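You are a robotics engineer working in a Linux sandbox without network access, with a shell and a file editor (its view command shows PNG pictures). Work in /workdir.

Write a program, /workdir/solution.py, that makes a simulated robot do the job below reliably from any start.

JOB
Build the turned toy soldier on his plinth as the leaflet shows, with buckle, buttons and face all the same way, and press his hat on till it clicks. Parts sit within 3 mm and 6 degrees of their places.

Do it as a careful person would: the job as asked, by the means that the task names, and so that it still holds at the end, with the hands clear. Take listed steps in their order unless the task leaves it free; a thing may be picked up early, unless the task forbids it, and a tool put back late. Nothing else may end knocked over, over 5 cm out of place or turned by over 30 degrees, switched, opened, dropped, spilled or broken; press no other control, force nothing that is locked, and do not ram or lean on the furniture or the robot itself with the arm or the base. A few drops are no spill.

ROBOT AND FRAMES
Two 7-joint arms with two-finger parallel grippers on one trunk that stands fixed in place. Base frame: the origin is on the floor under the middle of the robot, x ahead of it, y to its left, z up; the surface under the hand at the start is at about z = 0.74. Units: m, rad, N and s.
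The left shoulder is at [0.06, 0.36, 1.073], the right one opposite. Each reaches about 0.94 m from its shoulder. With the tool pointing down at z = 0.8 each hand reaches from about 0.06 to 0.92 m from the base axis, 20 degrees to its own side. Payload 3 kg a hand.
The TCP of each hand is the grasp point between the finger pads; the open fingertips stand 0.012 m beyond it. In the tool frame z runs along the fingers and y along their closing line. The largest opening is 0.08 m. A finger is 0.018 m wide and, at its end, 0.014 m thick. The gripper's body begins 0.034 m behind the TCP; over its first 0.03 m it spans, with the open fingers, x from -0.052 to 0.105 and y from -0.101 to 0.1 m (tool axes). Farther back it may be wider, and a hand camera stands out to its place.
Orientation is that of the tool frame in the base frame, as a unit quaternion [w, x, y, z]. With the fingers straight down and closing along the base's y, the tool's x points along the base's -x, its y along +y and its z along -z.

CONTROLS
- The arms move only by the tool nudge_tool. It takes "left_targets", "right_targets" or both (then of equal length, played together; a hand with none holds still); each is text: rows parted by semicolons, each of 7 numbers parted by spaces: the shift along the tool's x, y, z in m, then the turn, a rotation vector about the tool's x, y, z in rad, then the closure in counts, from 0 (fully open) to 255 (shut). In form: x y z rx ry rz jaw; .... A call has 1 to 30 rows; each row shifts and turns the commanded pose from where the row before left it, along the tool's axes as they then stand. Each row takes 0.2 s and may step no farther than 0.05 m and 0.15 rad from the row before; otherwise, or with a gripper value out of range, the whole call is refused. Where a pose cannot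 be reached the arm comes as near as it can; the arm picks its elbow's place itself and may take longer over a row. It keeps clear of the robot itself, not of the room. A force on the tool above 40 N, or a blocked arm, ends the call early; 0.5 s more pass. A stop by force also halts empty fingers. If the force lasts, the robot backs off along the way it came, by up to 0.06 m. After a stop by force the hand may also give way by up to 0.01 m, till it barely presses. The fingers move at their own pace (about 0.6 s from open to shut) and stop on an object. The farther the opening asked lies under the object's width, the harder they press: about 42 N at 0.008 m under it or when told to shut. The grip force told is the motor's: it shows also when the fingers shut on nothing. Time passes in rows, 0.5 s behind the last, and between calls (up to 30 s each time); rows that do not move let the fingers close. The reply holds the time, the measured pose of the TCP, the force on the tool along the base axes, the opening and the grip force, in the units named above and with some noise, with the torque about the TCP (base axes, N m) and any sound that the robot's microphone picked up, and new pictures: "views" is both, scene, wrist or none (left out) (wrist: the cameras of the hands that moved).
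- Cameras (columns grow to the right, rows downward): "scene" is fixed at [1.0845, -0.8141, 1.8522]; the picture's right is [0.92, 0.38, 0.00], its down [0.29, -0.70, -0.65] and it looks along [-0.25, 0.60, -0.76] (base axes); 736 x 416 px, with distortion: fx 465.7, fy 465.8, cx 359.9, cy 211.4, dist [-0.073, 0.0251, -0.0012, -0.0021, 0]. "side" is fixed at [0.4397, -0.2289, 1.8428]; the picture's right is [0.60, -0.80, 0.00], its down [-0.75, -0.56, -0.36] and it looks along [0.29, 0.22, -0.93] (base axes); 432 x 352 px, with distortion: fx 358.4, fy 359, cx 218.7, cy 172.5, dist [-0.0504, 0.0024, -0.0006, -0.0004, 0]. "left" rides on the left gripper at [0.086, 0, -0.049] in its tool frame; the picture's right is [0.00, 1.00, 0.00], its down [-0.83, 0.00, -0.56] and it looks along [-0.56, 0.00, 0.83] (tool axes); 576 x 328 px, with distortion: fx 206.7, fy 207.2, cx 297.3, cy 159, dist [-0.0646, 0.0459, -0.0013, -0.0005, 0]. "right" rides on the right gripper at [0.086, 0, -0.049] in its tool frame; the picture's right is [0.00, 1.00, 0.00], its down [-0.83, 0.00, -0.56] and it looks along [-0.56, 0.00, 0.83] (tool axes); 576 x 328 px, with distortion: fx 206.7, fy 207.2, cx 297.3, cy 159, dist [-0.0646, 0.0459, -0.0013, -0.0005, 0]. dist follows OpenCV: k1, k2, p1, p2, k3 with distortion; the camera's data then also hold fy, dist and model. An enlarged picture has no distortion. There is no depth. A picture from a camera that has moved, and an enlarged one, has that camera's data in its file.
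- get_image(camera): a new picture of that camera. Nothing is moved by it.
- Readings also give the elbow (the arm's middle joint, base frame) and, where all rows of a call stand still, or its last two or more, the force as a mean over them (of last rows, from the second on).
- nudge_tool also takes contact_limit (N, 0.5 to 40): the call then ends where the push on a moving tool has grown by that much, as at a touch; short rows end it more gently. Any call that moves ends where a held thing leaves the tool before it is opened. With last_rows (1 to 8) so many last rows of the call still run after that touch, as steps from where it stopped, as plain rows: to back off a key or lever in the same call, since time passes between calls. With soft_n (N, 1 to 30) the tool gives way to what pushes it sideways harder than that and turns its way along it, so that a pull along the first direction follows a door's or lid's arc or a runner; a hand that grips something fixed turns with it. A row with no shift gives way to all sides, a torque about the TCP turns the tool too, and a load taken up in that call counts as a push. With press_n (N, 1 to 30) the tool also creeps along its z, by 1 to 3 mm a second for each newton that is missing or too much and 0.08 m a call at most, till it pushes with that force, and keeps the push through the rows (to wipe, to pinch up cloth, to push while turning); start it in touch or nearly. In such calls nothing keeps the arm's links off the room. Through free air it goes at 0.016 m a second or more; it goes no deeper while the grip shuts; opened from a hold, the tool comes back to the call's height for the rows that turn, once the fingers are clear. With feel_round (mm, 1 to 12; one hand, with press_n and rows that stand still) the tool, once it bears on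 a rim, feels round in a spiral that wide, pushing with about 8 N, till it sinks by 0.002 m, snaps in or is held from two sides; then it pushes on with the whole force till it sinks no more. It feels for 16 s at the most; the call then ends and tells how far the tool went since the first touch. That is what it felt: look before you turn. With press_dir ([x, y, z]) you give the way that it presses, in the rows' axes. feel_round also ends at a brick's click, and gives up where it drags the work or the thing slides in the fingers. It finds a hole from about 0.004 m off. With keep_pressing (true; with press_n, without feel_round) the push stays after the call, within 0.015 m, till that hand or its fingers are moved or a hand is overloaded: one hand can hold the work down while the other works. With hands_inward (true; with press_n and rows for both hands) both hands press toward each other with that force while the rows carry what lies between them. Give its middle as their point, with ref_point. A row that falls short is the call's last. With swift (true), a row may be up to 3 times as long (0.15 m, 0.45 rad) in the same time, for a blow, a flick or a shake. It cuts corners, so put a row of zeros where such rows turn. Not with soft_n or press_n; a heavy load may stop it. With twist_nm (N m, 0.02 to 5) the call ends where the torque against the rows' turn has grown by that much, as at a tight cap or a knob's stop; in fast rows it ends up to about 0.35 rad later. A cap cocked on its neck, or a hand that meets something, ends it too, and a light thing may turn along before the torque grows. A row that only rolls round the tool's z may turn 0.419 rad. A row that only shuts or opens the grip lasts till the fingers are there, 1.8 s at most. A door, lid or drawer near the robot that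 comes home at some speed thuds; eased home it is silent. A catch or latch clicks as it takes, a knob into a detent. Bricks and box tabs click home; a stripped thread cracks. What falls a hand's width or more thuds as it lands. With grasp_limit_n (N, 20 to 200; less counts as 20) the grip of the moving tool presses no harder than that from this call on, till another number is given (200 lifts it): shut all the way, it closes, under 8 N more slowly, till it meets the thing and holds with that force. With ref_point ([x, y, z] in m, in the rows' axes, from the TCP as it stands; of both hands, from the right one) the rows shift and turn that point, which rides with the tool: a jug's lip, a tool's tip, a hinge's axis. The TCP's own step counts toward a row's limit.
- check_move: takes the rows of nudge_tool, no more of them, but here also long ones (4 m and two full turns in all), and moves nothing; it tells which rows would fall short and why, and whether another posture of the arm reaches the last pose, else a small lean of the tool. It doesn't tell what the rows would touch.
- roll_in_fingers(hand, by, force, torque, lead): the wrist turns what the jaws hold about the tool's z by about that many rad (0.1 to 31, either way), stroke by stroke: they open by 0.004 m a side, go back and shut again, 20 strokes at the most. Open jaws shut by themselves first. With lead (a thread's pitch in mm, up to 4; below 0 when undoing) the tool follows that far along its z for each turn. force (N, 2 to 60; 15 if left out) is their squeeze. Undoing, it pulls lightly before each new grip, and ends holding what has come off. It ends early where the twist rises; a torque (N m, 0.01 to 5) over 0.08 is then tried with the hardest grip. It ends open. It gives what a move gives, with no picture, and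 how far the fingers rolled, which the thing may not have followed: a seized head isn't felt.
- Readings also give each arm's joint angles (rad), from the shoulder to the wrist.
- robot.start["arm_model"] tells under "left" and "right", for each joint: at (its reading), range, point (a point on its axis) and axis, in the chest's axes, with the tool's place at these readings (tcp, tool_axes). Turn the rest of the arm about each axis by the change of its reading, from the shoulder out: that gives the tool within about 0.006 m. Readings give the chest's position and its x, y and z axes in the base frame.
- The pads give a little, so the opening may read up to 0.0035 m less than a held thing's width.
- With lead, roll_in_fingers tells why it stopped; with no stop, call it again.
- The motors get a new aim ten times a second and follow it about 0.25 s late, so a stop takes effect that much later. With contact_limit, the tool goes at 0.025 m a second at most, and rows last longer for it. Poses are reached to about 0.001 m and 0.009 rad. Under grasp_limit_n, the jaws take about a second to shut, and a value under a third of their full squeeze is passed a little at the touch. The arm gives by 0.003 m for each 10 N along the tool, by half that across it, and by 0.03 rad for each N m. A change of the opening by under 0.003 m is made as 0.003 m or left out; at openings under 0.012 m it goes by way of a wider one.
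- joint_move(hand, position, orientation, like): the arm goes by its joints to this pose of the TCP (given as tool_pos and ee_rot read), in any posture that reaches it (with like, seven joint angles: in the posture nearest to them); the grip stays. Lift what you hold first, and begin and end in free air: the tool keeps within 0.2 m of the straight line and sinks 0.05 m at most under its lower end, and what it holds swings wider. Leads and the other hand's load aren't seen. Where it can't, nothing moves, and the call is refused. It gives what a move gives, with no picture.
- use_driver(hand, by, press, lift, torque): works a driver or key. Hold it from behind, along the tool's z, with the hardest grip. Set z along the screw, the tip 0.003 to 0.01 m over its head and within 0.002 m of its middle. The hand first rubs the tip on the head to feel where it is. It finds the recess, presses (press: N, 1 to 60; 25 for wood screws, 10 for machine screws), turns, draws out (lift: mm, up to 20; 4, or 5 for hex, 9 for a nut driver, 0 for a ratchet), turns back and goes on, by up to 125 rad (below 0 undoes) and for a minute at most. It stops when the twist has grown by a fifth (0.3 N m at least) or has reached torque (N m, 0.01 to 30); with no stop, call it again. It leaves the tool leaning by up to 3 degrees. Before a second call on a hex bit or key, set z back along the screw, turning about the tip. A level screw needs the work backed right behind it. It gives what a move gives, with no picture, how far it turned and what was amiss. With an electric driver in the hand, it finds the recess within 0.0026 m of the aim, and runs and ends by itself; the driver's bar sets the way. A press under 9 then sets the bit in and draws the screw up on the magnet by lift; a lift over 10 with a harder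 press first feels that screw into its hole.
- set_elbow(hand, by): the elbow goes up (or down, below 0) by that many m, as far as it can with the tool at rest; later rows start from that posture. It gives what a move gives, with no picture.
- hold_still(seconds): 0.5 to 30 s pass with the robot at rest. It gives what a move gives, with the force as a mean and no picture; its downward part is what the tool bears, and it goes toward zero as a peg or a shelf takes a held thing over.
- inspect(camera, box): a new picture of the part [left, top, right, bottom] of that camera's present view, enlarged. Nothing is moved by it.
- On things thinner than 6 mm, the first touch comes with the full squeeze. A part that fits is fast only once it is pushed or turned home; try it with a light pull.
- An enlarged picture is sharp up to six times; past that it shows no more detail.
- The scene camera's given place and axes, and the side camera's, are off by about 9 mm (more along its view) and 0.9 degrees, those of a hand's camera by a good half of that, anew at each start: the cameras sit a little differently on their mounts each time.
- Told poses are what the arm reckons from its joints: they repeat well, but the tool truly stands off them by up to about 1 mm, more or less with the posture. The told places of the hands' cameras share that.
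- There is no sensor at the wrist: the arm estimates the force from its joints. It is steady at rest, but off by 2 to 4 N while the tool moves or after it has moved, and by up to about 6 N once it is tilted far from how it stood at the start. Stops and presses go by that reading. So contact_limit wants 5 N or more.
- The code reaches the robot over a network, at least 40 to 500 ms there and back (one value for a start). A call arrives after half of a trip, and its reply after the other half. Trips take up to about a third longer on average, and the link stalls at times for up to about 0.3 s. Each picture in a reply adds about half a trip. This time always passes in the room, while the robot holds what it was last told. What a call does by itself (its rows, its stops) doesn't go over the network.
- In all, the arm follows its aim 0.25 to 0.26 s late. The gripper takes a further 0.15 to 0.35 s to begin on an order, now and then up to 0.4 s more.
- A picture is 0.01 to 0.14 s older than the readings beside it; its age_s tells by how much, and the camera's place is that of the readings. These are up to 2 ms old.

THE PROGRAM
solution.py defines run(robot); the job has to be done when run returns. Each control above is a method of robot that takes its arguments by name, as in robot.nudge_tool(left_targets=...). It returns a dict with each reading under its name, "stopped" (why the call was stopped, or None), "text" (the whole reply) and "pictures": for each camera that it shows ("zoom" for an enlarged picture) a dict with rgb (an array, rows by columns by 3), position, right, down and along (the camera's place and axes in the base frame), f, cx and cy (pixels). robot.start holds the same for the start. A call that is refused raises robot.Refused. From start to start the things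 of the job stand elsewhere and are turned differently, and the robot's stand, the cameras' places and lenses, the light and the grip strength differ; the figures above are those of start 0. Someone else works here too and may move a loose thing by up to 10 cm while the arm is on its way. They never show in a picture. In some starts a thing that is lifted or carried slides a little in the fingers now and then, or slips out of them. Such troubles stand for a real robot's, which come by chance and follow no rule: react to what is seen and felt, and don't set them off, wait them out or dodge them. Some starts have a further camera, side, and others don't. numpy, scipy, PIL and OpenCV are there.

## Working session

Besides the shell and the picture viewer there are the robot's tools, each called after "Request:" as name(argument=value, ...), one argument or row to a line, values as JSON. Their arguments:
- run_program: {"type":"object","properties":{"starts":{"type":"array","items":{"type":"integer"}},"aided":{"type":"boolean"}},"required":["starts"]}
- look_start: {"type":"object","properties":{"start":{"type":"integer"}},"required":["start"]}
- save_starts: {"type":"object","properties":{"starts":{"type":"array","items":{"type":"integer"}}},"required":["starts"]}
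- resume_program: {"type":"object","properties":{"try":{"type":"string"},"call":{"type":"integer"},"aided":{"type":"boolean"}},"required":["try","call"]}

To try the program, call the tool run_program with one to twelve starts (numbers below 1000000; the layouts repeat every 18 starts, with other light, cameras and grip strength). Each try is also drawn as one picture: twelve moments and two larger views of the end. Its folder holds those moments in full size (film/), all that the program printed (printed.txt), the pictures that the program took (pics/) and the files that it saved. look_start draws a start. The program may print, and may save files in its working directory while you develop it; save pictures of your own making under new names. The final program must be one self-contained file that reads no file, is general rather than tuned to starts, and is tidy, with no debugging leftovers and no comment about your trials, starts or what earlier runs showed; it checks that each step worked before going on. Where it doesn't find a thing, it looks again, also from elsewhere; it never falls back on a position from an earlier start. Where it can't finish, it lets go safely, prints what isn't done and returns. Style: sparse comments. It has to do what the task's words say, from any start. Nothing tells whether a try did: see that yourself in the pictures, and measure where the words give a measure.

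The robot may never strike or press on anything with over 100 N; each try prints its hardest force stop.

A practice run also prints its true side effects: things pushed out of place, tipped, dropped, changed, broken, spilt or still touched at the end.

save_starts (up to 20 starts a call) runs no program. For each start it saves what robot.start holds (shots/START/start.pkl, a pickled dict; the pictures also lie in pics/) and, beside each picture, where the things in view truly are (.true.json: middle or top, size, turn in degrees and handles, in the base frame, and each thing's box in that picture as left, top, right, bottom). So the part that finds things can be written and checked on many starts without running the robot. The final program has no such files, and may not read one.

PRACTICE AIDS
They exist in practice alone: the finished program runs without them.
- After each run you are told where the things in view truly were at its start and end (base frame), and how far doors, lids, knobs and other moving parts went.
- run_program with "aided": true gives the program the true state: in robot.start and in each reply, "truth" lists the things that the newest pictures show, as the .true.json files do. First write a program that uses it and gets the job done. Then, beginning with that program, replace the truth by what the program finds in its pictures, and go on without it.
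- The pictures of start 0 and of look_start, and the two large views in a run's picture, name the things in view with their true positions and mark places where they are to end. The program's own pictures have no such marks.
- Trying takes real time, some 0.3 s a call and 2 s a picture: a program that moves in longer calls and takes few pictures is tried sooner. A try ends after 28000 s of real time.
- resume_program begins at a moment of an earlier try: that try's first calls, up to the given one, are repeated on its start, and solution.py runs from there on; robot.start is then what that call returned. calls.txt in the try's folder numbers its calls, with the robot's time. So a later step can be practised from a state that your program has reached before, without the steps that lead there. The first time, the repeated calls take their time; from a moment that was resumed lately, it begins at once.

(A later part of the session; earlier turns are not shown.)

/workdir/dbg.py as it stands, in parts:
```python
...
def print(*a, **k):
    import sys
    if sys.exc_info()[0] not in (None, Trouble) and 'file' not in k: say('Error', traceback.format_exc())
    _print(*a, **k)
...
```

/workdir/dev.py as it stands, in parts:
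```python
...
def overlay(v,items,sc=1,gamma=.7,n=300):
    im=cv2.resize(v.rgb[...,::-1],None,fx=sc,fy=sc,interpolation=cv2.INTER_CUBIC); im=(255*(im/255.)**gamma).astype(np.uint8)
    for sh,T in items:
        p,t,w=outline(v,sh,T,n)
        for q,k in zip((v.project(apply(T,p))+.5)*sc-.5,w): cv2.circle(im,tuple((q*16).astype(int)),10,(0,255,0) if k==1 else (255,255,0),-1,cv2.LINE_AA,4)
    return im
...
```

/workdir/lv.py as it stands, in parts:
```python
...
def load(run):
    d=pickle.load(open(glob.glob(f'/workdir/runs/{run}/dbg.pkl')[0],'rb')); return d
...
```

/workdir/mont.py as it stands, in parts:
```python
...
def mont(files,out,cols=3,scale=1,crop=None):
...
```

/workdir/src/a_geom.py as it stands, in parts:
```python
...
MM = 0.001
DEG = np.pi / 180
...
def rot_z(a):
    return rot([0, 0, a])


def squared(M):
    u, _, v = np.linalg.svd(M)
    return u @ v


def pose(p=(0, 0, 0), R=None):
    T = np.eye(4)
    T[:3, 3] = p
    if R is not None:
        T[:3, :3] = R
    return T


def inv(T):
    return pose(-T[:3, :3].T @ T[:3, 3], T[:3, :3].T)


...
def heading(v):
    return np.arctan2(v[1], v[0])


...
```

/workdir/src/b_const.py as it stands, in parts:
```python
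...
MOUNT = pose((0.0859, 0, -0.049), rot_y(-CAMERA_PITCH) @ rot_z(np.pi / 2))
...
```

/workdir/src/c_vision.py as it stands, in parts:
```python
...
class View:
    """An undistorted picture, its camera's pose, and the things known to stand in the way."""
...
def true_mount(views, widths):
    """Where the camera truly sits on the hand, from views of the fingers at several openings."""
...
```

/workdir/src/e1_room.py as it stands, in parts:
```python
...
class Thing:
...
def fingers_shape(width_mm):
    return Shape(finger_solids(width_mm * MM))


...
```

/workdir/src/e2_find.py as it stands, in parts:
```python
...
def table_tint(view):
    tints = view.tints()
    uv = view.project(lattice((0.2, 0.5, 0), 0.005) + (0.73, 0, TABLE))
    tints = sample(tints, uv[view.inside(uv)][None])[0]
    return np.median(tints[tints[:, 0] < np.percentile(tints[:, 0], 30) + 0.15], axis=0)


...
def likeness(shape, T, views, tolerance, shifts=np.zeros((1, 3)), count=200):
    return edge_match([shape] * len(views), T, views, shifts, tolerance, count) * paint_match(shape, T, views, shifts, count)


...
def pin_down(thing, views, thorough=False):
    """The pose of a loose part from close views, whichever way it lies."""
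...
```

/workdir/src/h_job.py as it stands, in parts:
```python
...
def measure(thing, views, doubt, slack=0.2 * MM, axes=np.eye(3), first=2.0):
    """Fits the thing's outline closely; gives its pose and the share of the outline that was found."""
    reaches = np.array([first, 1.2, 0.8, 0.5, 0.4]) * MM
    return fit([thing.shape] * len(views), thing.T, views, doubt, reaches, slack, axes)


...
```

View /workdir/v/o.png

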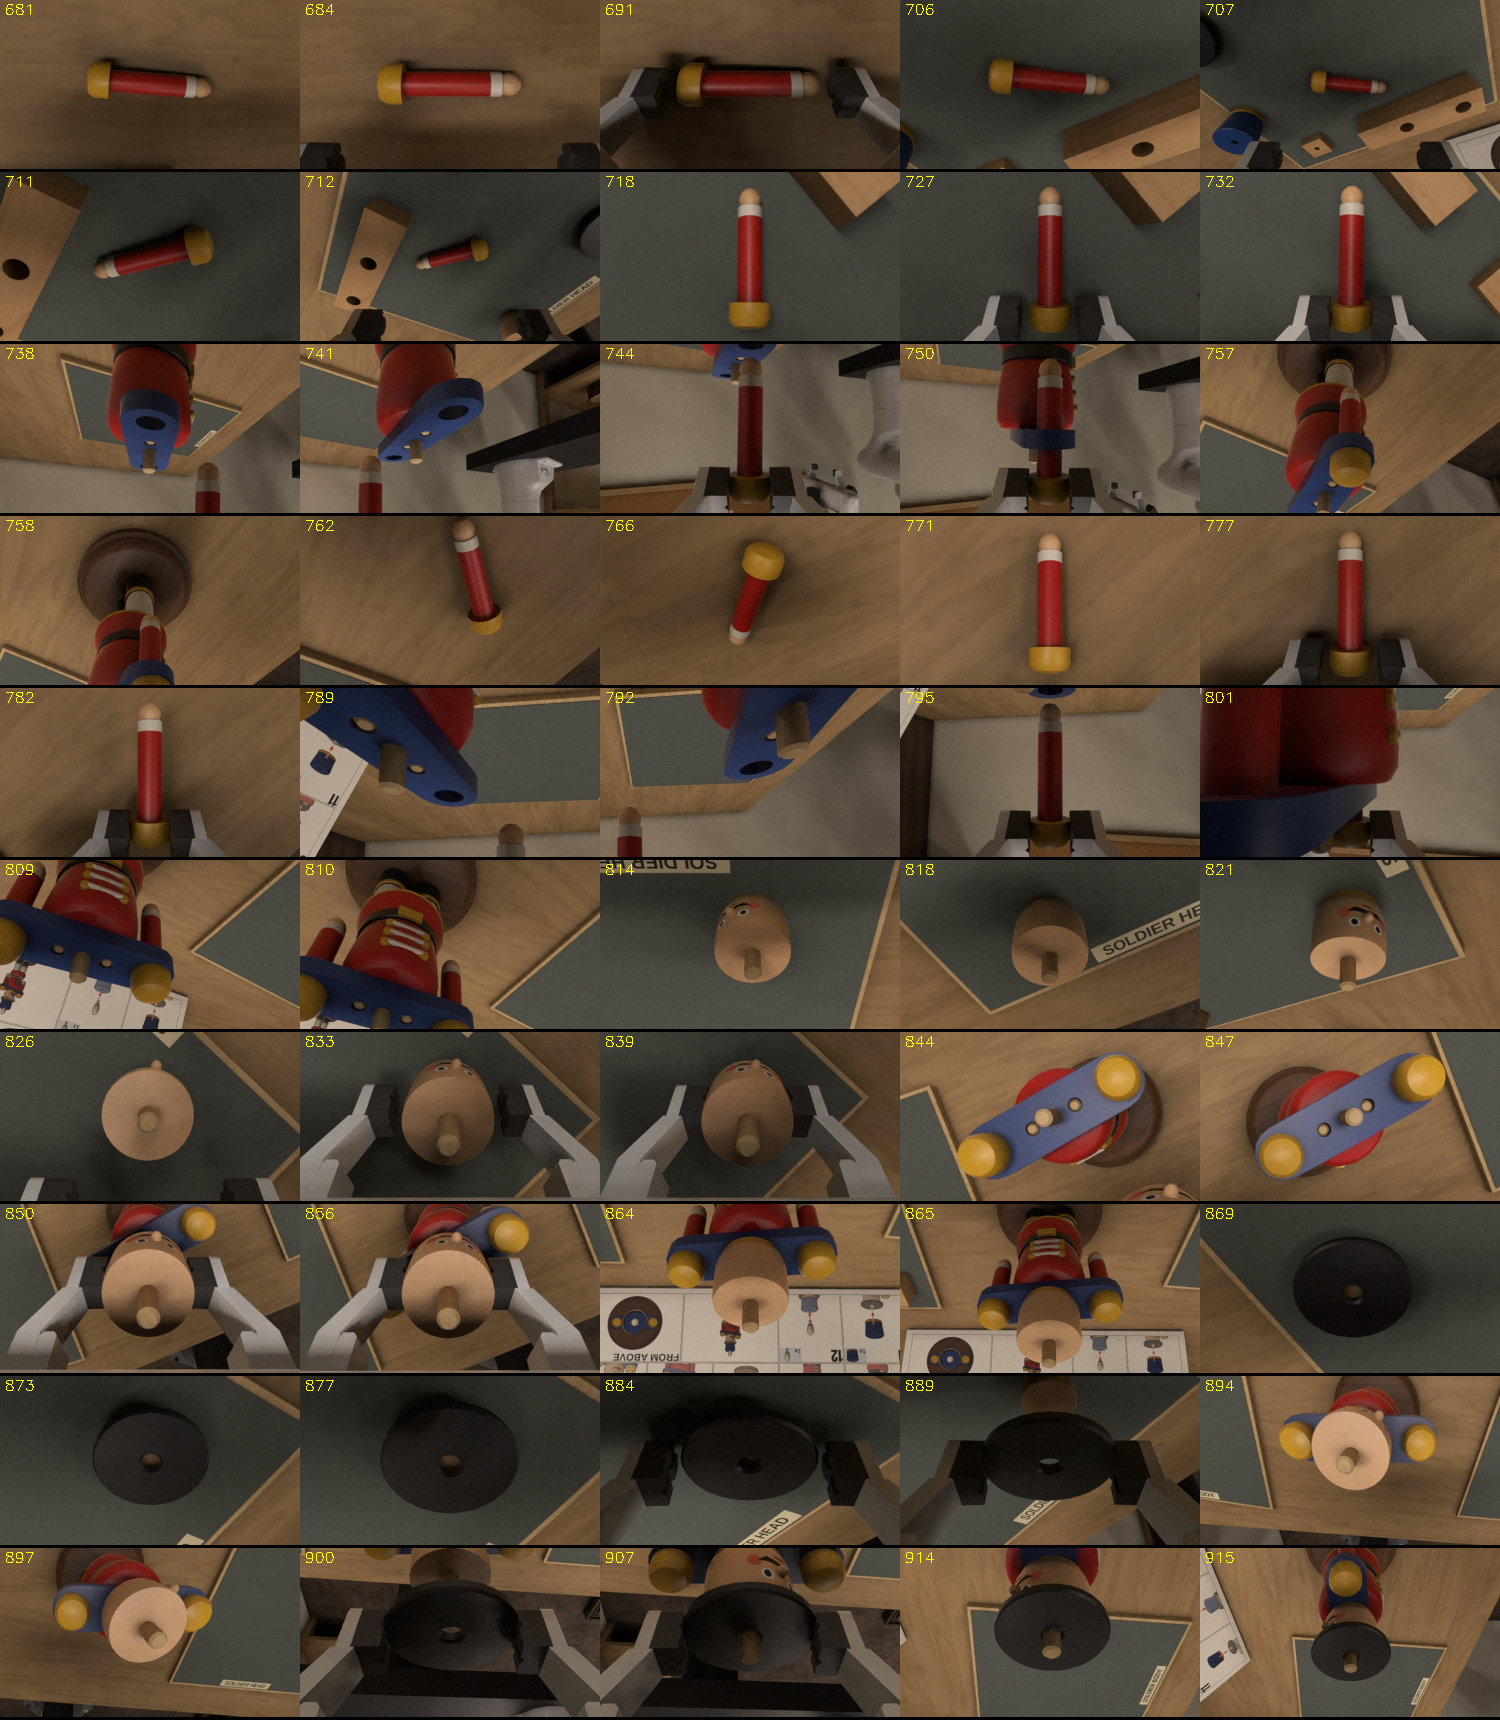

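```bash
cd /workdir && cat src/e2_find.py
```

```text
# ---------------------------------------------------------------- finding things

def table_tint(view):
    tints = view.tints()
    uv = view.project(lattice((0.2, 0.5, 0), 0.005) + (0.73, 0, TABLE))
    tints = sample(tints, uv[view.inside(uv)][None])[0]
    return np.median(tints[tints[:, 0] < np.percentile(tints[:, 0], 30) + 0.15], axis=0)


def chart(views, paint, points):
    """How likely the paint is at each of a grid of points."""
    total, count = np.zeros(points.shape[:2]), np.zeros(points.shape[:2])
    for view in views:
        uv = view.project(points)
        shown = view.inside(uv)
        total += shown * pick_out(view.paints, paint, uv)
        count += shown
    return total / np.maximum(count, 1)


def plan_grid(z, step, x=(0.5, 1.02), y=(-0.72, 0.8)):
    X, Y = np.meshgrid(np.arange(*x, step), np.arange(*y, step), indexing="ij")
    return np.dstack([X, Y, np.full(X.shape, z)])


def find_top(views):
    """The outline of the table's top, which ends at a wall on the left."""
    grid = plan_grid(TABLE, 0.004, (0.44, 1.04), (-0.9, 0.9))
    wood = (chart(views, WOOD, grid) + chart(views, MAT, grid) > 0.6).astype(np.uint8)
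    wood = cv2.morphologyEx(cv2.morphologyEx(wood, cv2.MORPH_CLOSE, np.ones((3, 3))), cv2.MORPH_OPEN, np.ones((7, 7)))
    patches = cv2.findContours(wood, cv2.RETR_EXTERNAL, cv2.CHAIN_APPROX_SIMPLE)[0]
    j, i = cv2.convexHull(max(patches, key=cv2.contourArea))[:, 0].T
    return grid[i, j, :2]


def within(corners, points):
    """How far inside the convex outline the points lie."""
    sides = unit(np.roll(corners, -1, 0) - corners) @ [[0, 1], [-1, 0]]
    sides *= np.sign(((corners.mean(0) - corners) * sides).sum(1))[:, None]
    return (points[..., :2] @ sides.T - (corners * sides).sum(1)).min(-1)


def find_leaflet(views):
    shape, best = SHAPES["leaflet"], (0, None)
    shifts = lattice((0.06, 0.35, 0), (0.004, 0.006, 1))
    for yaw in np.arange(-12, 13, 3) * DEG:
        T = pose((0.94, 0, TABLE), rot_z(yaw))
        score = edge_match([shape] * len(views), T, views, shifts, 4 * MM) * paint_match(shape, T, views, shifts)
        best = max(best, (score.max(), shifted(T, shifts[score.argmax()])), key=lambda b: b[0])
    T, share = fit([shape] * len(views), best[1], views, [0.01, 0.01, 0.001, 0.003, 0.003, 0.05], np.array([8, 5, 3, 2]) * MM)
    return Thing("leaflet", T, share, berth=0.012)


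def find_boards(views):
    grid = plan_grid(TABLE + 0.009, 0.002)
    mat = cv2.morphologyEx((chart(views, MAT, grid) > 0.5).astype(np.uint8), cv2.MORPH_OPEN, np.ones((5, 5)))
    boards = []
    for contour in sorted(cv2.findContours(mat, cv2.RETR_EXTERNAL, cv2.CHAIN_APPROX_SIMPLE)[0], key=cv2.contourArea)[::-1]:
        (j, i), sides, angle = cv2.minAreaRect(contour)
        if not 0.2 < min(sides) * 0.002 <= max(sides) * 0.002 < 0.33:
            continue
        tries = []
        for kind, quarter in [("body board", 0), ("body board", 1)] + [("head board", k) for k in range(4)]:
            shapes = [SHAPES[kind]] * len(views)
            T = pose((*grid[int(i), int(j), :2], TABLE), rot_z(quarter * np.pi / 2 - angle * DEG))
            shifts = lattice((0.016, 0.016, 0), 0.002)
            T = shifted(T, shifts[edge_match(shapes, T, views, shifts, 2.5 * MM).argmax()])
            T, share = fit(shapes, T, views, [0.01, 0.01, 0.0005, 0.001, 0.001, 0.05], np.array([5, 3, 2, 1.5]) * MM)
            tries.append(Thing(kind, T, share * paint_match(SHAPES[kind], T, views, count=200)[0], berth=0.0))
        boards.append(max(tries, key=lambda t: t.score))
    return boards


def refitted(thing, views):
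    """The board or leaflet at the place nearby where its outline agrees best with the views."""
    flat, shapes = thing.kind in FLAT, [thing.shape] * len(views)
    shifts = lattice((0.016 * flat, 0.016 * flat, 0), 0.002)
    T = shifted(thing.T, shifts[edge_match(shapes, thing.T, views, shifts, 1.5 * MM, 400).argmax()])
    doubt = [0.01, 0.01, 0.0003, 0.001, 0.001 if flat else 0.02, 0.05]
    T, share = fit(shapes, T, views, doubt, np.array([6, 4, 2.5, 1.5]) * MM, 1 * MM)
    return Thing(thing.kind, T, share * paint_match(thing.shape, T, views, count=200)[0], berth=thing.berth)


def ground_points(view, uv, z):
    rays = np.c_[(uv - view.centre) / view.f, np.ones(len(uv))] @ view.camera[:3, :3].T
    return view.camera[:3, 3] + rays * ((z - view.camera[2, 3]) / np.minimum(rays[:, 2], -0.05))[:, None]


def clues(views, paint, room, spacing, anyhow):
    """Places on the table, a little apart, where the views show a patch of the paint that nothing known explains."""
    places = []
    for view in views:
        size = max(3, int(0.005 * view.scale(ground_points(view, view.centre[None], TABLE)[0])))
        patch = cv2.blur((view.paints[paint] > 0.9).astype(np.float32), (size, size)) > 0.85
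        depth = cv2.distanceTransform(patch.astype(np.uint8), cv2.DIST_L2, 3)[::size // 2 + 1, ::size // 2 + 1]
        uv = np.argwhere(depth)[:, ::-1] * (size // 2 + 1.0)
        points = ground_points(view, uv, TABLE - 0.01)
        keep = np.flatnonzero(within(room.top, points) > 0.008)
        known = [t for t in room.things if t.kind not in FLAT and (not anyhow or paint in t.shape.spots[:, 7])]
        for shape, T in view.blockers + [(t.shape, t.T) for t in known]:
            keep = keep[~hidden(points[keep], view.camera[:3, 3], shape, T, 4 * MM)]
        places.append(np.c_[ground_points(view, uv[keep], TABLE + 0.02), depth[depth > 0][keep] / size])
    places, chosen = np.concatenate(places), []
    while len(places):
        chosen.append(places[places[:, 3].argmax(), :3])
        places = places[np.linalg.norm(places[:, :3] - chosen[-1], axis=1) > spacing]
    return chosen


def views_of(point, radius, views, most=3):
    """The views that show the ball round the point best."""
    probes = point + radius * np.array([(0, 0, 0), (1, 0, 0), (-1, 0, 0), (0, 1, 0), (0, -1, 0), (0, 0, 1)])
    worth = []
    for view in views:
        shown = view.inside(view.project(probes))
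        for shape, T in view.blockers if shown.any() else ():
            shown &= ~hidden(probes, view.camera[:3, 3], shape, T, 0.0)
        worth.append((shown.mean() > 0.6) * shown.mean() ** 2 * view.scale(point))
    return [views[k] for k in np.argsort(worth)[::-1][:most] if worth[k] > 0.4 * max(worth)]


def rest_turns(kind, tilts, spins):
    for tilt, spin in itertools.product(tilts, spins):
        if tilt % 180 or kind == "yoke":
            yaws = np.arange(0, 180 if kind in ("leg", "yoke") and tilt <= 90 else 360, 15)
        else:
            yaws = [0]
        yield from (rot_z(yaw * DEG) @ rot_x(tilt * DEG) @ rot_z(spin * DEG) for yaw in yaws)


def resting(shape, R, place, height=TABLE):
    return pose((*(place - R @ shape.middle)[:2], height - (shape.edges[:, :3] @ R[2]).min()), R)


def likeness(shape, T, views, tolerance, shifts=np.zeros((1, 3)), count=200):
    return edge_match([shape] * len(views), T, views, shifts, tolerance, count) * paint_match(shape, T, views, shifts, count)


def best_spin(kind, T, views, tolerance):
    """The part turned about its own axis to where it looks as in the pictures."""
    if not KINDS[kind].fold or kind == "yoke":
        return T
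    turns = [T @ pose(R=rot_z(a * DEG)) for a in np.arange(0, 360 / KINDS[kind].fold, 10)]
    return max(turns, key=lambda t: likeness(SHAPES[kind], t, views, tolerance)[0])


def stands_out(kind, T, views):
    """The share of the part's surroundings in the views that has not its own paint."""
    same = []
    for view in views:
        uv = view.project(apply(T, SHAPES[kind].edges[:, :3]))
        hull = cv2.convexHull(uv.astype(np.float32))[:, 0]
        hull = np.r_[hull, hull[:1]]
        way = np.r_[0, np.cumsum(np.linalg.norm(np.diff(hull, axis=0), axis=1))]
        ring = np.c_[[np.interp(np.linspace(0, way[-1], 40), way, c) for c in hull.T]].T
        ring += unit(ring - ring.mean(0)) * 0.004 * view.scale(T[:3, 3])
        same.extend(pick_out(view.paints, KINDS[kind].paint, ring[view.inside(ring)]) > 0.9)
    return 1 - np.mean(same) if same else 0.0


def search(kind, place, views, tilts, heights=None, spins=(0,)):
    """The part of that kind that agrees best with the views, near the place."""
    shape, tries = SHAPES[kind], []
    reach = 0.012 + 0.4 * shape.size
    heights = (0, 0.009, 0.017)[:2 + (kind == "brim")] if heights is None else heights
    shifts = np.concatenate([lattice((reach, reach, 0), 0.0025) + z * UP for z in heights])
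    for R in rest_turns(kind, tilts, spins):
        T = resting(shape, R, place)
        score = paint_match(shape, T, views, shifts, 50)
        likely = shifts[score > max(0.4, 0.7 * score.max())]
        if len(likely):
            score = score[score > max(0.4, 0.7 * score.max())] * edge_match([shape] * len(views), T, views, likely, 2 * MM)
            tries.append((score.max(), shifted(T, likely[score.argmax()])))
    tries.sort(key=lambda t: -t[0])
    unlike = [t for t in tries if angle_between(t[1][:3, 2], tries[0][1][:3, 2]) > 0.8]
    found = [Thing(kind, None, 0.0)]
    for score, T in tries[:1] + unlike[:1]:
        if score > max(0.2, 0.6 * tries[0][0]):
            shapes, doubt = [shape] * len(views), [0.01, 0.01, 0.003, 0.1, 0.1, 0.2]
            T = fit(shapes, T, views, doubt, np.array([4, 2.5]) * MM, 1 * MM)[0]
            T = best_spin(kind, T, views, 1.2 * MM)
            T, share = fit(shapes, T, views, doubt, np.array([2.5, 1.5, 1]) * MM, 1 * MM)
            found.append(Thing(kind, T, share * paint_match(shape, T, views, count=200)[0] * stands_out(kind, T, views) ** 2))
    return max(found, key=lambda thing: thing.score)


def pin_down(thing, views, thorough=False):
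    """The pose of a loose part from close views, whichever way it lies."""
    kind = KINDS[thing.kind]
    tilts = kind.tilts + (11, 22) * (kind.bands[0][2] > 30) + kind.fallen * bool(thorough or thing.T[2, 2] < 0.8)
    found = search(thing.kind, thing.middle, views, tilts, spins=range(0, 360 // kind.fold, 30) if thorough else (0,))
    tries = [Thing(thing.kind, None, 0.0)]
    for T in [thing.T] + [found.T] * (found.T is not None):
        shapes, doubt = [thing.shape] * len(views), [0.01, 0.01, 0.003, 0.1, 0.1, 0.1]
        T = fit(shapes, T, views, doubt, np.array([3, 2, 1.2]) * MM, 0.3 * MM)[0]
        T = best_spin(thing.kind, T, views, 0.6 * MM)
        T, share = fit(shapes, T, views, doubt, np.array([1.5, 1, 0.6, 0.4]) * MM, 0.3 * MM)
        tries.append(Thing(thing.kind, T, share * paint_match(thing.shape, T, views, count=200)[0]))
    best = max(tries, key=lambda t: t.score)
    if best.score < 0.5 and kind.fold and len(views) > 1 and not thorough:
        return pin_down(thing, views, True)
    return best


def still_there(thing, views):
    near = views_of(thing.middle, 0.012, views)
    return bool(near) and likeness(thing.shape, thing.T, near, 1.5 * MM, lattice((0.003, 0.003, 0.003), 0.0015)).max() > 0.35


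def overlap(a, b):
    depth = min(u.shape.distance(apply(inv(u.T) @ v.T, v.shape.spots[::7, :3] * 0.8 + 0.2 * v.shape.middle)).min()
                for u, v in ((a, b), (b, a)))
    return depth < -2 * MM or np.linalg.norm((a.middle - b.middle)[:2]) < 0.01


def find_parts(views, room, wanted, fallen=False, anyhow=False):
    """Adds to the room the wanted parts that the views show, the large ones first."""
    for group in LOOKALIKES:
        seen = []
        for kind in set(group) & set(wanted):
            tilts = ANY_TILT if anyhow else KINDS[kind].tilts + fallen * KINDS[kind].fallen
            for place in clues(views, KINDS[kind].paint, room, max(0.022, SHAPES[kind].size), anyhow):
                near = views_of(place, 0.012, views)
                if near:
                    seen.append(search(kind, place, near, tilts, (0, 0.009, 0.021, 0.037) if anyhow else None))
        for thing in sorted(seen, key=lambda t: -t.score):
            if thing.score > 0.22 and thing.kind in wanted and not any(overlap(thing, t) for t in room.things if t.kind in KINDS):
                wanted.remove(thing.kind)
                room.things.append(thing)
```

```bash
cd /workdir && cat t146.py | head -60; sed -n '/^def sample/,$p' src/c_vision.py
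```

```text
from lv import *
d=load('047_start146')
def pic(n,h=1,run='046_start146'):
    j=json.load(open(f'/workdir/runs/{run}/pics/{n}_zoom.json'))
    tool=pose(j['position'],squared(np.c_[j['right'],j['down'],j['along']]))@inv(MOUNT)
    rgb=cv2.imread(f'/workdir/runs/{run}/pics/{n}_zoom.png')[...,::-1].copy()
    wood=[u['wood'] for u in d['views'] if u['h']==('left','right')[h] and u['wood'] is not None][0]
    return View(rgb,j['f'],(j['cx'],j['cy']),tool@d['mounts'][h],[(fingers_shape(51),tool)],wood,tool)
if __name__=='__main__':
    v=pic(698); ims=[]
    L=pose((0,0,0.0095),DOWN)
    th=nudged(Thing('brim',v.tool@L),[v],(0.004,0.002,0.004))
    T,s=measure(th,[v],[0.002]*3+[0.03]*3,0.02*MM)
    L=inv(v.tool)@T; print(L[:3,3]*1e3,L[:3,2],s); usual=s
    for n in (698,710,720):
        v=pic(n); held=Thing('brim',v.tool@L)
        T0,s0=measure(held,[v],[0.0004,0.0003,0.0004,0.015,0.012,0.015],0.02*MM,v.tool[:3,:3],1.5)
        T,s=measure_held(held,v,usual)
        for X,sc in((T0,s0),(T,s)):
            M=inv(v.tool)@X; print(n,f'{sc:.2f}',M[:3,3]*1e3,M[:3,2],paint_match(SHAPES['brim'],X,[v]))
            ims.append(overlay(v,[(SHAPES['brim'],X)],gamma=.45,n=120))
    mont(ims,'v/o.png',2,1.1)
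def sample(image, uv):
    uv = uv.astype(np.float32)
    return cv2.remap(image, uv[..., 0], uv[..., 1], cv2.INTER_LINEAR, borderMode=cv2.BORDER_REPLICATE)


def hidden(points, eye, shape, T, margin):
    """Which points the shape at T hides from the eye."""
    back = inv(T)
    points, eye = apply(back, points), apply(back, eye)
    way = unit(eye - points)
    along = ((shape.middle - points) * way).sum(1)
    room = (shape.size + 0.002) ** 2 - ((shape.middle - points) ** 2).sum(1) + along ** 2
    half = np.sqrt(np.maximum(room, 0))
    t, end = np.maximum(along - half, 0.8 * MM), np.minimum(along + half, np.linalg.norm(eye - points, axis=1))
    live, out = np.flatnonzero((room > 0) & (t < end)), np.zeros(len(points), bool)
    for _ in range(40):
        if not len(live):
            break
        d = shape.distance(points[live] + way[live] * t[live, None])
        out[live[d < margin]] = True
        t[live] += np.maximum(0.8 * d, 0.3 * MM + 0.08 * np.minimum(t[live], 0.015))
        live = live[(d >= margin) & (t[live] < end[live])]
    return out


def visible(view, shape, T, points, margin=0.6 * MM):
    world, eye = apply(T, points), view.camera[:3, 3]
    keep = np.flatnonzero(view.inside(view.project(world)))
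    for other, at, gap in [(shape, T, -0.12 * MM)] + [(s, at, margin) for s, at in view.blockers]:
        keep = keep[~hidden(world[keep], eye, other, at, gap)]
    return keep


def outline(view, shape, T, count=400):
    """Points on the edges that the view should show: place, direction and weight."""
    e = shape.edges
    to_eye = unit(apply(inv(T), view.camera[:3, 3]) - (e[:, :3] + e[:, 3:6]) / 2)
    a, b = (e[:, 6:9] * to_eye).sum(1), (e[:, 9:12] * to_eye).sum(1)
    weight = np.where(a * b < 0, 1.0, e[:, 12] * (a > 0))
    k = np.flatnonzero(weight)
    length = np.linalg.norm(np.cross(e[k, 3:6] - e[k, :3], to_eye[k]), axis=1)
    total = np.cumsum(length)
    at = (np.arange(count) + 0.5) / count * total[-1]
    i = np.searchsorted(total, at)
    k, s = k[i], ((total[i] - at) / length[i])[:, None]
    points = e[k, :3] * s + e[k, 3:6] * (1 - s)
    keep = visible(view, shape, T, points)
    return points[keep], unit(e[k, 3:6] - e[k, :3])[keep], weight[k][keep]


def across(view, T, points, ways):
    world = apply(T, points)
    uv = view.project(world)
    t = unit(view.project(world + 1e-4 * ways @ T[:3, :3].T) - uv)
    return uv, np.c_[-t[:, 1], t[:, 0]]


def find_edges(view, uv, normal, reach):
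    """The offset along each normal to the likeliest edge, and how clear that edge is."""
    step = 0.5 if reach < 6 else 1.0
    s = np.arange(-np.ceil(reach / step) - 2, np.ceil(reach / step) + 3) * step
    line = uv[:, None] + s[None, :, None] * normal[:, None]
    side = normal[:, None, ::-1] * [1.2, -1.2]
    colour = (sample(view.smooth, line - side) + sample(view.smooth, line) + sample(view.smooth, line + side)) / 3
    change = (colour[:, 2:] - colour[:, :-2]) / (2 * step)
    g = contrast(change, np.zeros(3))
    mid, strength = g[:, 1:-1], contrast(change[:, 1:-1], colour[:, 2:-2])
    clear = strength ** 2 / (1 + strength ** 2)
    peak = (mid >= g[:, :-2]) & (mid > g[:, 2:])
    score = peak * clear * strength ** 0.25 * np.exp(-(s[2:-2] / reach) ** 2)
    rows, k = np.arange(len(uv)), score.argmax(1)
    lo, top, hi = g[rows, k], g[rows, k + 1], g[rows, k + 2]
    offset = s[k + 2] + step * np.clip((lo - hi) / (2 * np.minimum(lo - 2 * top + hi, -1e-6)), -1, 1)
    return offset, clear[rows, k] * peak[rows, k]


def pick_out(layers, layer, uv):
    u, v = np.moveaxis(np.round(uv).astype(int), -1, 0)
    return layers[layer, v.clip(0, layers.shape[1] - 1), u.clip(0, layers.shape[2] - 1)]


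def edge_match(shapes, T, views, shifts, tolerance, count=90):
    """How well the outline agrees with the pictures' edges after each of the shifts."""
    found, wanted = np.zeros(len(shifts)), 1e-9
    for shape, view in zip(shapes, views):
        points, ways, weight = outline(view, shape, T, count)
        if len(points):
            normal = across(view, T, points, ways)[1]
            layer = np.round(np.arctan2(normal[:, 1], normal[:, 0]) * 8 / np.pi).astype(int) % 8
            field = view.edge_field(max(1, round(tolerance * view.scale(apply(T, shape.middle)))))
            found += pick_out(field, layer, view.project(apply(T, points) + shifts[:, None])) @ weight
            wanted += weight.sum()
    return found / wanted


def paint_match(shape, T, views, shifts=np.zeros((1, 3)), count=70):
    """How well the paints agree with the pictures' colours; small patches count for more than their size."""
    found, wanted = np.zeros(len(shifts)), 1e-9
    spots, paint = shape.spots, shape.spots[:, 7].astype(int)
    for view in views:
        facing = (spots[:, 3:6] * unit(apply(inv(T), view.camera[:3, 3]) - spots[:, :3])).sum(1)
        area = spots[:, 6] * facing * (facing > 0.25)
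        total = np.cumsum(area / (np.bincount(paint, area)[paint] + 2e-5) ** 0.4)
        k = np.searchsorted(total, (np.arange(count) + 0.5) / count * total[-1])
        k = k[visible(view, shape, T, spots[k, :3])]
        found += pick_out(view.paints, paint[k], view.project(apply(T, spots[k, :3]) + shifts[:, None])).sum(1, float)
        wanted += len(k)
    return found / wanted


def lattice(extent, step):
    axes = [np.arange(-(n := int(e / s + 0.5)), n + 1) * s for e, s in zip(extent, np.broadcast_to(step, 3))]
    return np.stack(np.meshgrid(*axes), -1).reshape(-1, 3)


def fit(shapes, T, views, doubt, reaches, slack=0.2 * MM, axes=np.eye(3), expected=None):
    """Lays the outline on the edges in the views. Gives the pose and the share of the outline found.

    The doubt is that of the expected place and turn along the axes; each view may be off by the slack."""
    expected, middle = T if expected is None else expected, shapes[0].middle
    frame = np.kron(np.eye(2), axes)
    firmness = frame @ np.diag(np.asarray(doubt, float) ** -2) @ frame.T
    nudges, share = np.zeros((len(views), 3)), 0.0
    for reach in reaches:
        seen, found, wanted = [], 0.0, 1e-9
        for k, (shape, view) in enumerate(zip(shapes, views)):
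            at, scale = shifted(T, nudges[k]), view.scale(apply(T, middle))
            points, ways, weight = outline(view, shape, at, 300 if len(shape.edges) < 3000 else 800)
            if len(points) > 10:
                uv, normal = across(view, at, points, ways)
                offset, clear = find_edges(view, uv, normal, max(reach * scale, 1.5))
                noise = np.hypot(0.4, 0.05 * MM * scale)
                seen.append((k, points, uv + offset[:, None] * normal, normal, 0.15 * weight * clear / noise ** 2,
                             max(reach * scale / 3, noise)))
                found += (weight * clear) @ (abs(offset) < max(1.0, 0.2 * MM * scale))
                wanted += weight.sum()
        share = found / wanted
        for _ in range(4):
            pivot = apply(T, middle)
            H = np.eye(6 + nudges.size) / slack ** 2
            H[:6, :6] = firmness
            b = H @ np.r_[apply(expected, middle) - pivot, rotvec(expected[:3, :3] @ T[:3, :3].T), -nudges.ravel()]
            for k, points, target, normal, weight, spread_px in seen:
                world = apply(T, points)
                miss = ((target - views[k].project(world + nudges[k])) * normal).sum(1)
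                g = views[k].slopes(world, normal)
                J, w = np.c_[g, np.cross(world - pivot, g), g], weight / (1 + (miss / spread_px) ** 2) ** 2
                rows = np.r_[:6, 6 + 3 * k:9 + 3 * k]
                H[np.ix_(rows, rows)] += J.T @ (J * w[:, None])
                b[rows] += J.T @ (w * miss)
            x = np.linalg.solve(H, b)
            T = pose(pivot + x[:3], rot(x[3:6])) @ pose(-pivot) @ T
            nudges += x[6:].reshape(-1, 3)
    return T, share


class FingerLines:
    middle, size = np.zeros(3), 0.0

    def __init__(self, width):
        ends = np.concatenate([(FINGER_EDGES + np.tile([0, width / 2, 0], 2)) * np.tile([1, s, 1], 2) for s in SIDES])
        self.edges = np.c_[ends, np.tile([*-MOUNT[:3, 2], *-MOUNT[:3, 2], 1], (len(ends), 1))]

    def distance(self, points):
        return np.ones(len(points))


def true_mount(views, widths):
    """Where the camera truly sits on the hand, from views of the fingers at several openings."""
    views = [View(v.rgb, v.f, v.centre, np.eye(4)) for v in views]
    lines, told = [FingerLines(w) for w in widths], inv(MOUNT)
    shifts = lattice((0.015, 0.015, 0.028), (0.0013, 0.0013, 0.002))
    T = shifted(told, shifts[edge_match(lines, told, views, shifts, 0.8 * MM).argmax()])
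    T, share = fit(lines, T, views, [0.02] * 3 + [0.015] * 3, np.array([2, 1.5, 1, 0.6, 0.4, 0.3, 0.3]) * MM, 0.02 * MM)
    return inv(T), share
```

```bash
cd /workdir && sed -n '/def picture/,/def /p;/def snap/,/def /p;/def look_at/,/^    def [a-k]/p' src/f_hand.py | head -90; grep -n "def spins" -A8 src/*.py; grep -n "def seatings" -A22 src/g_plan.py
```

```text
    def snap(self, point, radius, skip=()):
        """An enlarged picture of the ball of that radius round the point."""
        self.settle()
        centre, depth = self.pixel(point)
        size = np.array(self.lens["rgb"].shape[1::-1]) - 1
        half = size / 2 / np.clip(size[1] / 2 / (self.lens["f"] * radius / max(depth, 0.02)), 1, 6)
        centre = np.clip(centre, half, size - half)
        return self.picture([*(centre - half), *(centre + half)], skip)

    def tool_behind(self, camera):
    def picture(self, window=None, skip=()):
        self.settle()
        window = window or [0, 0, *(np.array(self.lens["rgb"].shape[1::-1]) - 1)]
        shot = self.robot.inspect(camera=self.name, box=[int(round(v)) for v in window])["pictures"]["zoom"]
        tool = self.tool_behind(pose(shot["position"], squared(np.c_[shot["right"], shot["down"], shot["along"]])))
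        self.aim = shifted(self.aim, tool[:3, 3] - self.tcp[:3, 3])
        self.offset = tool[:3, 3] - self.told[:3, 3]
        blockers = [(fingers_shape(round(self.width / MM)), tool)] + self.room.blockers(skip)
        if self.load and self.load not in skip:
            blockers.append((self.load.shape, tool @ self.load.T))
        return View(shot["rgb"], shot["f"], (shot["cx"], shot["cy"]), tool @ self.mount, blockers, self.wood, tool)

    def viewpoint(self, point, distance, yaw, lean):
    def look_at(self, thing, earlier, leans=(12, 35, 52), front=False, skip=()):
        """Goes where the thing, or its front, shows well and from a new side, and takes a picture of it."""
        point, size = thing.middle, thing.shape.size
        tools = np.array([self.viewpoint(point, distance + size, yaw * DEG, lean * DEG) for distance in (0.135, 0.19)
                          for lean in leans for yaw in range(0, 360, 30)])
        eyes = (tools @ self.mount)[:, :3, 3]
        q, cost = self.postures(tools, 5)
        cost += 8 * np.linalg.norm(eyes - point, axis=1) + 2 * abs(unit(eyes - point)[:, 2] - 0.78)
        cost += 3 * (1 + unit(eyes - point) @ thing.T[:3, 1]) * front
        if earlier:
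            apart = np.arccos(np.clip(unit(eyes - point) @ unit(np.array([v.camera[:3, 3] for v in earlier]) - point).T, -1, 1))
            cost += 3 * np.maximum(1.1 - apart.min(1), 0)
        probes = apply(thing.T, thing.shape.corners[::len(thing.shape.corners) // 20])
        for k in np.argsort(cost)[:20]:
            covered = [hidden(probes, eyes[k], shape, T, 0.0) for shape, T in self.room.blockers([thing])]
            cost[k] += 4 * np.any(covered, axis=0).mean() - 100 if self.free(q[k][None])[0] else np.inf
        if cost.min() > 0:
            raise Trouble(f"no place to look at the {thing.kind} from")
        self.travel(tools[cost.argmin()], q[cost.argmin()])
        return self.snap(point, size + 0.012, [thing, *skip])
src/g_plan.py:50:def spins(kind, T, steps=24):
src/g_plan.py-51-    """All poses that the part's symmetry makes the same as T."""
src/g_plan.py-52-    ways_up = [T, T @ pose(SHAPES[kind].height * UP, rot_x(np.pi))] if kind == "leg" and abs(T[2, 2]) < 0.7 else [T]
src/g_plan.py-53-    return [U @ pose(R=rot_z(a)) for U in ways_up for a in np.linspace(0, 2 * np.pi, KINDS[kind].fold or steps, endpoint=False)]
src/g_plan.py-54-
src/g_plan.py-55-
src/g_plan.py-56-def turned_about(T, pivot, R):
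src/g_plan.py-57-    return pose(pivot, R) @ pose(-pivot) @ T
src/g_plan.py-58-
178:def seatings(step, seat, turns):
179-    """For each turn of a grip: poses to let the part go in, and their costs."""
180-    drops = (0.001, 0.006, 0.012) if step.depth > 40 else (0.001,)
181-    ends = np.tile([shifted(T, drop * UP) for drop in drops for T in spins(step.kind, seat)], (len(turns), 1, 1, 1))
182-    return ends, 40 * (ends[..., 2, 3] - seat[2, 3])
183-
184-
185-def plan_step(hand, thing, step, seat):
186-    return plan_move(hand, thing, side_grips(step.kind), partial(seatings, step, seat), step.depth * MM + 0.015)
187-
188-
189-def free_spots(room, thing, hands):
190-    """Level places that lie well clear of everything else, within easy reach of all these hands."""
191-    size, ring = thing.shape.size, np.linspace(0, 2 * np.pi, 16, endpoint=False)
192-    ring = np.c_[np.cos(ring), np.sin(ring), 0 * ring] * (size + 0.006) + 0.002 * UP
193-    spots = np.concatenate([plan_grid(z, 0.015).reshape(-1, 3) for z in (TABLE, TABLE + 0.009)])
194-    level = (abs(room.gap(spots[:, None] + ring, [thing]) - 0.002) < 0.001).all(1)
195-    spots = spots[level & (within(room.top, spots) > size + 0.015)]
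196-    apart = np.min([np.linalg.norm((spots - t.middle)[:, :2], axis=1) - t.shape.size - 0.05 * t.built
197-                    for t in room.things if t is not thing and t.kind in KINDS], axis=0) - size
198-    apart = np.minimum(apart, room.gap(spots + 0.03 * UP, [thing], far=0.021) * 4 - 0.014)
199-    cost = 25 * np.maximum(0.07 - apart, 0) + 8 * np.maximum(spots[:, 1] + 0.2 - room.wall, 0)
200-    cost += sum(8 * abs(np.linalg.norm((spots - hand.chain.shoulder)[:, :2], axis=1) - 0.62) for hand in hands)
```

```bash
cd /workdir && head -30 lv.py; cat > fr.py <<'E'
"""views of a final-build run"""
import json, glob, os, functools
from lv import *
class Run:
    def __init__(s,name):
        s.d=f'/workdir/runs/{name}/pics'
        s.ns=sorted(int(os.path.basename(f).split('_')[0]) for f in glob.glob(s.d+'/*_zoom.json'))
        s.mount={}; s.wood={}
        for k in (0,3):
            vs=[s.raw(n) for n in s.ns[k:k+3]]
            h=int(vs[0].camera[1,3]<0)
            s.mount[h],sh=true_mount(vs,[0.016,0.08,0.08])
        for n in s.ns[6:22]:
            v=s.raw(n)
            if v.f<400:
                h=int(v.camera[1,3]<0)
                if h not in s.wood: s.wood[h]=table_tint(s.pic(n,h))
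    def raw(s,n):
        j=json.load(open(f'{s.d}/{n:03d}_zoom.json'))
        rgb=cv2.imread(f'{s.d}/{n:03d}_zoom.png')[...,::-1].copy()
        return View(rgb,j['f'],(j['cx'],j['cy']),pose(j['position'],squared(np.c_[j['right'],j['down'],j['along']])))
    def pic(s,n,h=1,w=80):
        v=s.raw(n); tool=v.camera@inv(MOUNT)
        return View(v.rgb,v.f,v.centre,tool@s.mount[h],[(fingers_shape(w),tool)],s.wood.get(h),tool)
E
cat > t163.py <<'E'
from fr import *
r=Run('050_start163')
vs=[r.pic(n) for n in (814,818,821)]
th=Thing('head',pose((0.647,-0.251,0.749),rot_z(0)))
for k in (1,2,3):
    f=pin_down(th,vs[:k]); th=f
    print(k,f.T[:3,3],heading(f.T[:3,0])/DEG,f.T[2,2],f.score)
    print(' '.join(f"{heading((f.T@pose(R=rot_z(a*DEG)))[:3,0])/DEG:.0f}:{likeness(f.shape,f.T@pose(R=rot_z(a*DEG)),vs[:k],0.6*MM)[0]:.2f}" for a in range(0,360,20)))
for n in (826,833):
    v=r.pic(n); T,s=measure(th,[v],[0.001]*3+[0.01]*3,0.1*MM); print(n,heading(T[:3,0])/DEG,s)
mont([overlay(v,[(th.shape,th.T)],gamma=.6,n=200) for v in vs+[r.pic(826)]],'v/o.png',2,1.0)
E
python3 t163.py; grep -n "def tool_behind" -A8 src/f_hand.py
```

```text
from dev import *
def load(run):
    d=pickle.load(open(glob.glob(f'/workdir/runs/{run}/dbg.pkl')[0],'rb')); return d
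def view(d,n):
    r=d['views'][n]
    blk=[((RACK if k=='rack' else SHAPES[k] if isinstance(k,str) else fingers_shape(k)),T) for k,T in r['blk']]
    v=View(cv2.imdecode(r['jpg'],1),r['f'],r['c'],r['camera'],blk,[u['wood'] for u in d['views'] if u['h']==r['h'] and u['wood'] is not None][0],r['tool']); v.n=n; v.h=r['h']; v.q=r['q']; return v
def asm(spec):
    th=[Thing(k,T) for k,T,s in spec]; return Assembly(th,[t for t,(k,T,s) in zip(th,spec) if s])
if __name__=='__main__':
    d=load(sys.argv[1]); ims=[]
    for a in sys.argv[2:]:
        if a[0]=='v': ims.append(overlay(view(d,int(a[1:])),[])); continue
        typ,kind,ns,T0,T,sc=d['log'][int(a)]
        for n in ns[-int(os.environ.get('N',3)):]:
            im=overlay(view(d,n),[(SHAPES[kind] if isinstance(kind,str) else asm(kind),T)] if T is not None else [],n=int(os.environ.get('P',150))); cv2.putText(im,f'{a} v{n} {sc:.2f}',(5,20),0,.6,(255,255,255),2); ims.append(im)
    mont(ims,'v/o.png',int(os.environ.get('C',3)),float(os.environ.get('S',.75)))
1 [ 0.65 -0.25  0.75] 102.7267361346165 0.9999998587995096 0.5287918829513188
103:0.61 123:0.60 143:0.61 163:0.60 -177:0.58 -157:0.53 -137:0.53 -117:0.52 -97:0.53 -77:0.52 -57:0.62 -37:0.53 -17:0.57 3:0.59 23:0.60 43:0.61 63:0.62 83:0.61
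2 [ 0.65 -0.25  0.75] -56.92891339641968 0.9999994255000885 0.5011839632774678
-57:0.60 -37:0.54 -17:0.55 3:0.54 23:0.55 43:0.54 63:0.52 83:0.54 103:0.56 123:0.55 143:0.57 163:0.59 -177:0.55 -157:0.55 -137:0.55 -117:0.55 -97:0.55 -77:0.54
3 [ 0.65 -0.25  0.75] -57.538957657621935 0.9999994786416891 0.5287050502043456
-58:0.62 -38:0.53 -18:0.54 2:0.54 22:0.54 42:0.54 62:0.54 82:0.57 102:0.58 122:0.57 142:0.58 162:0.60 -178:0.59 -158:0.58 -138:0.57 -118:0.55 -98:0.56 -78:0.54
826 -57.52757297273361 0.7816735264826705
833 -57.45907939375835 0.729807873291475
270:    def tool_behind(self, camera):
271-        """The tool's pose from the camera's told pose, which may be set forward along its view.
272-
273-        The two readings differ by one step fixed in the room and one fixed in the camera; all pictures so far tell them apart."""
274-        tool = camera @ inv(MOUNT)
275-        self.differences = np.r_[self.differences, np.c_[np.eye(3), camera[:3, :3], tool[:3, 3] - self.told[:3, 3]]]
276-        forward = np.linalg.lstsq(self.differences[:, :6], self.differences[:, 6], rcond=None)[0][5]
277-        return shifted(tool, -forward * camera[:3, 2])
278-
```

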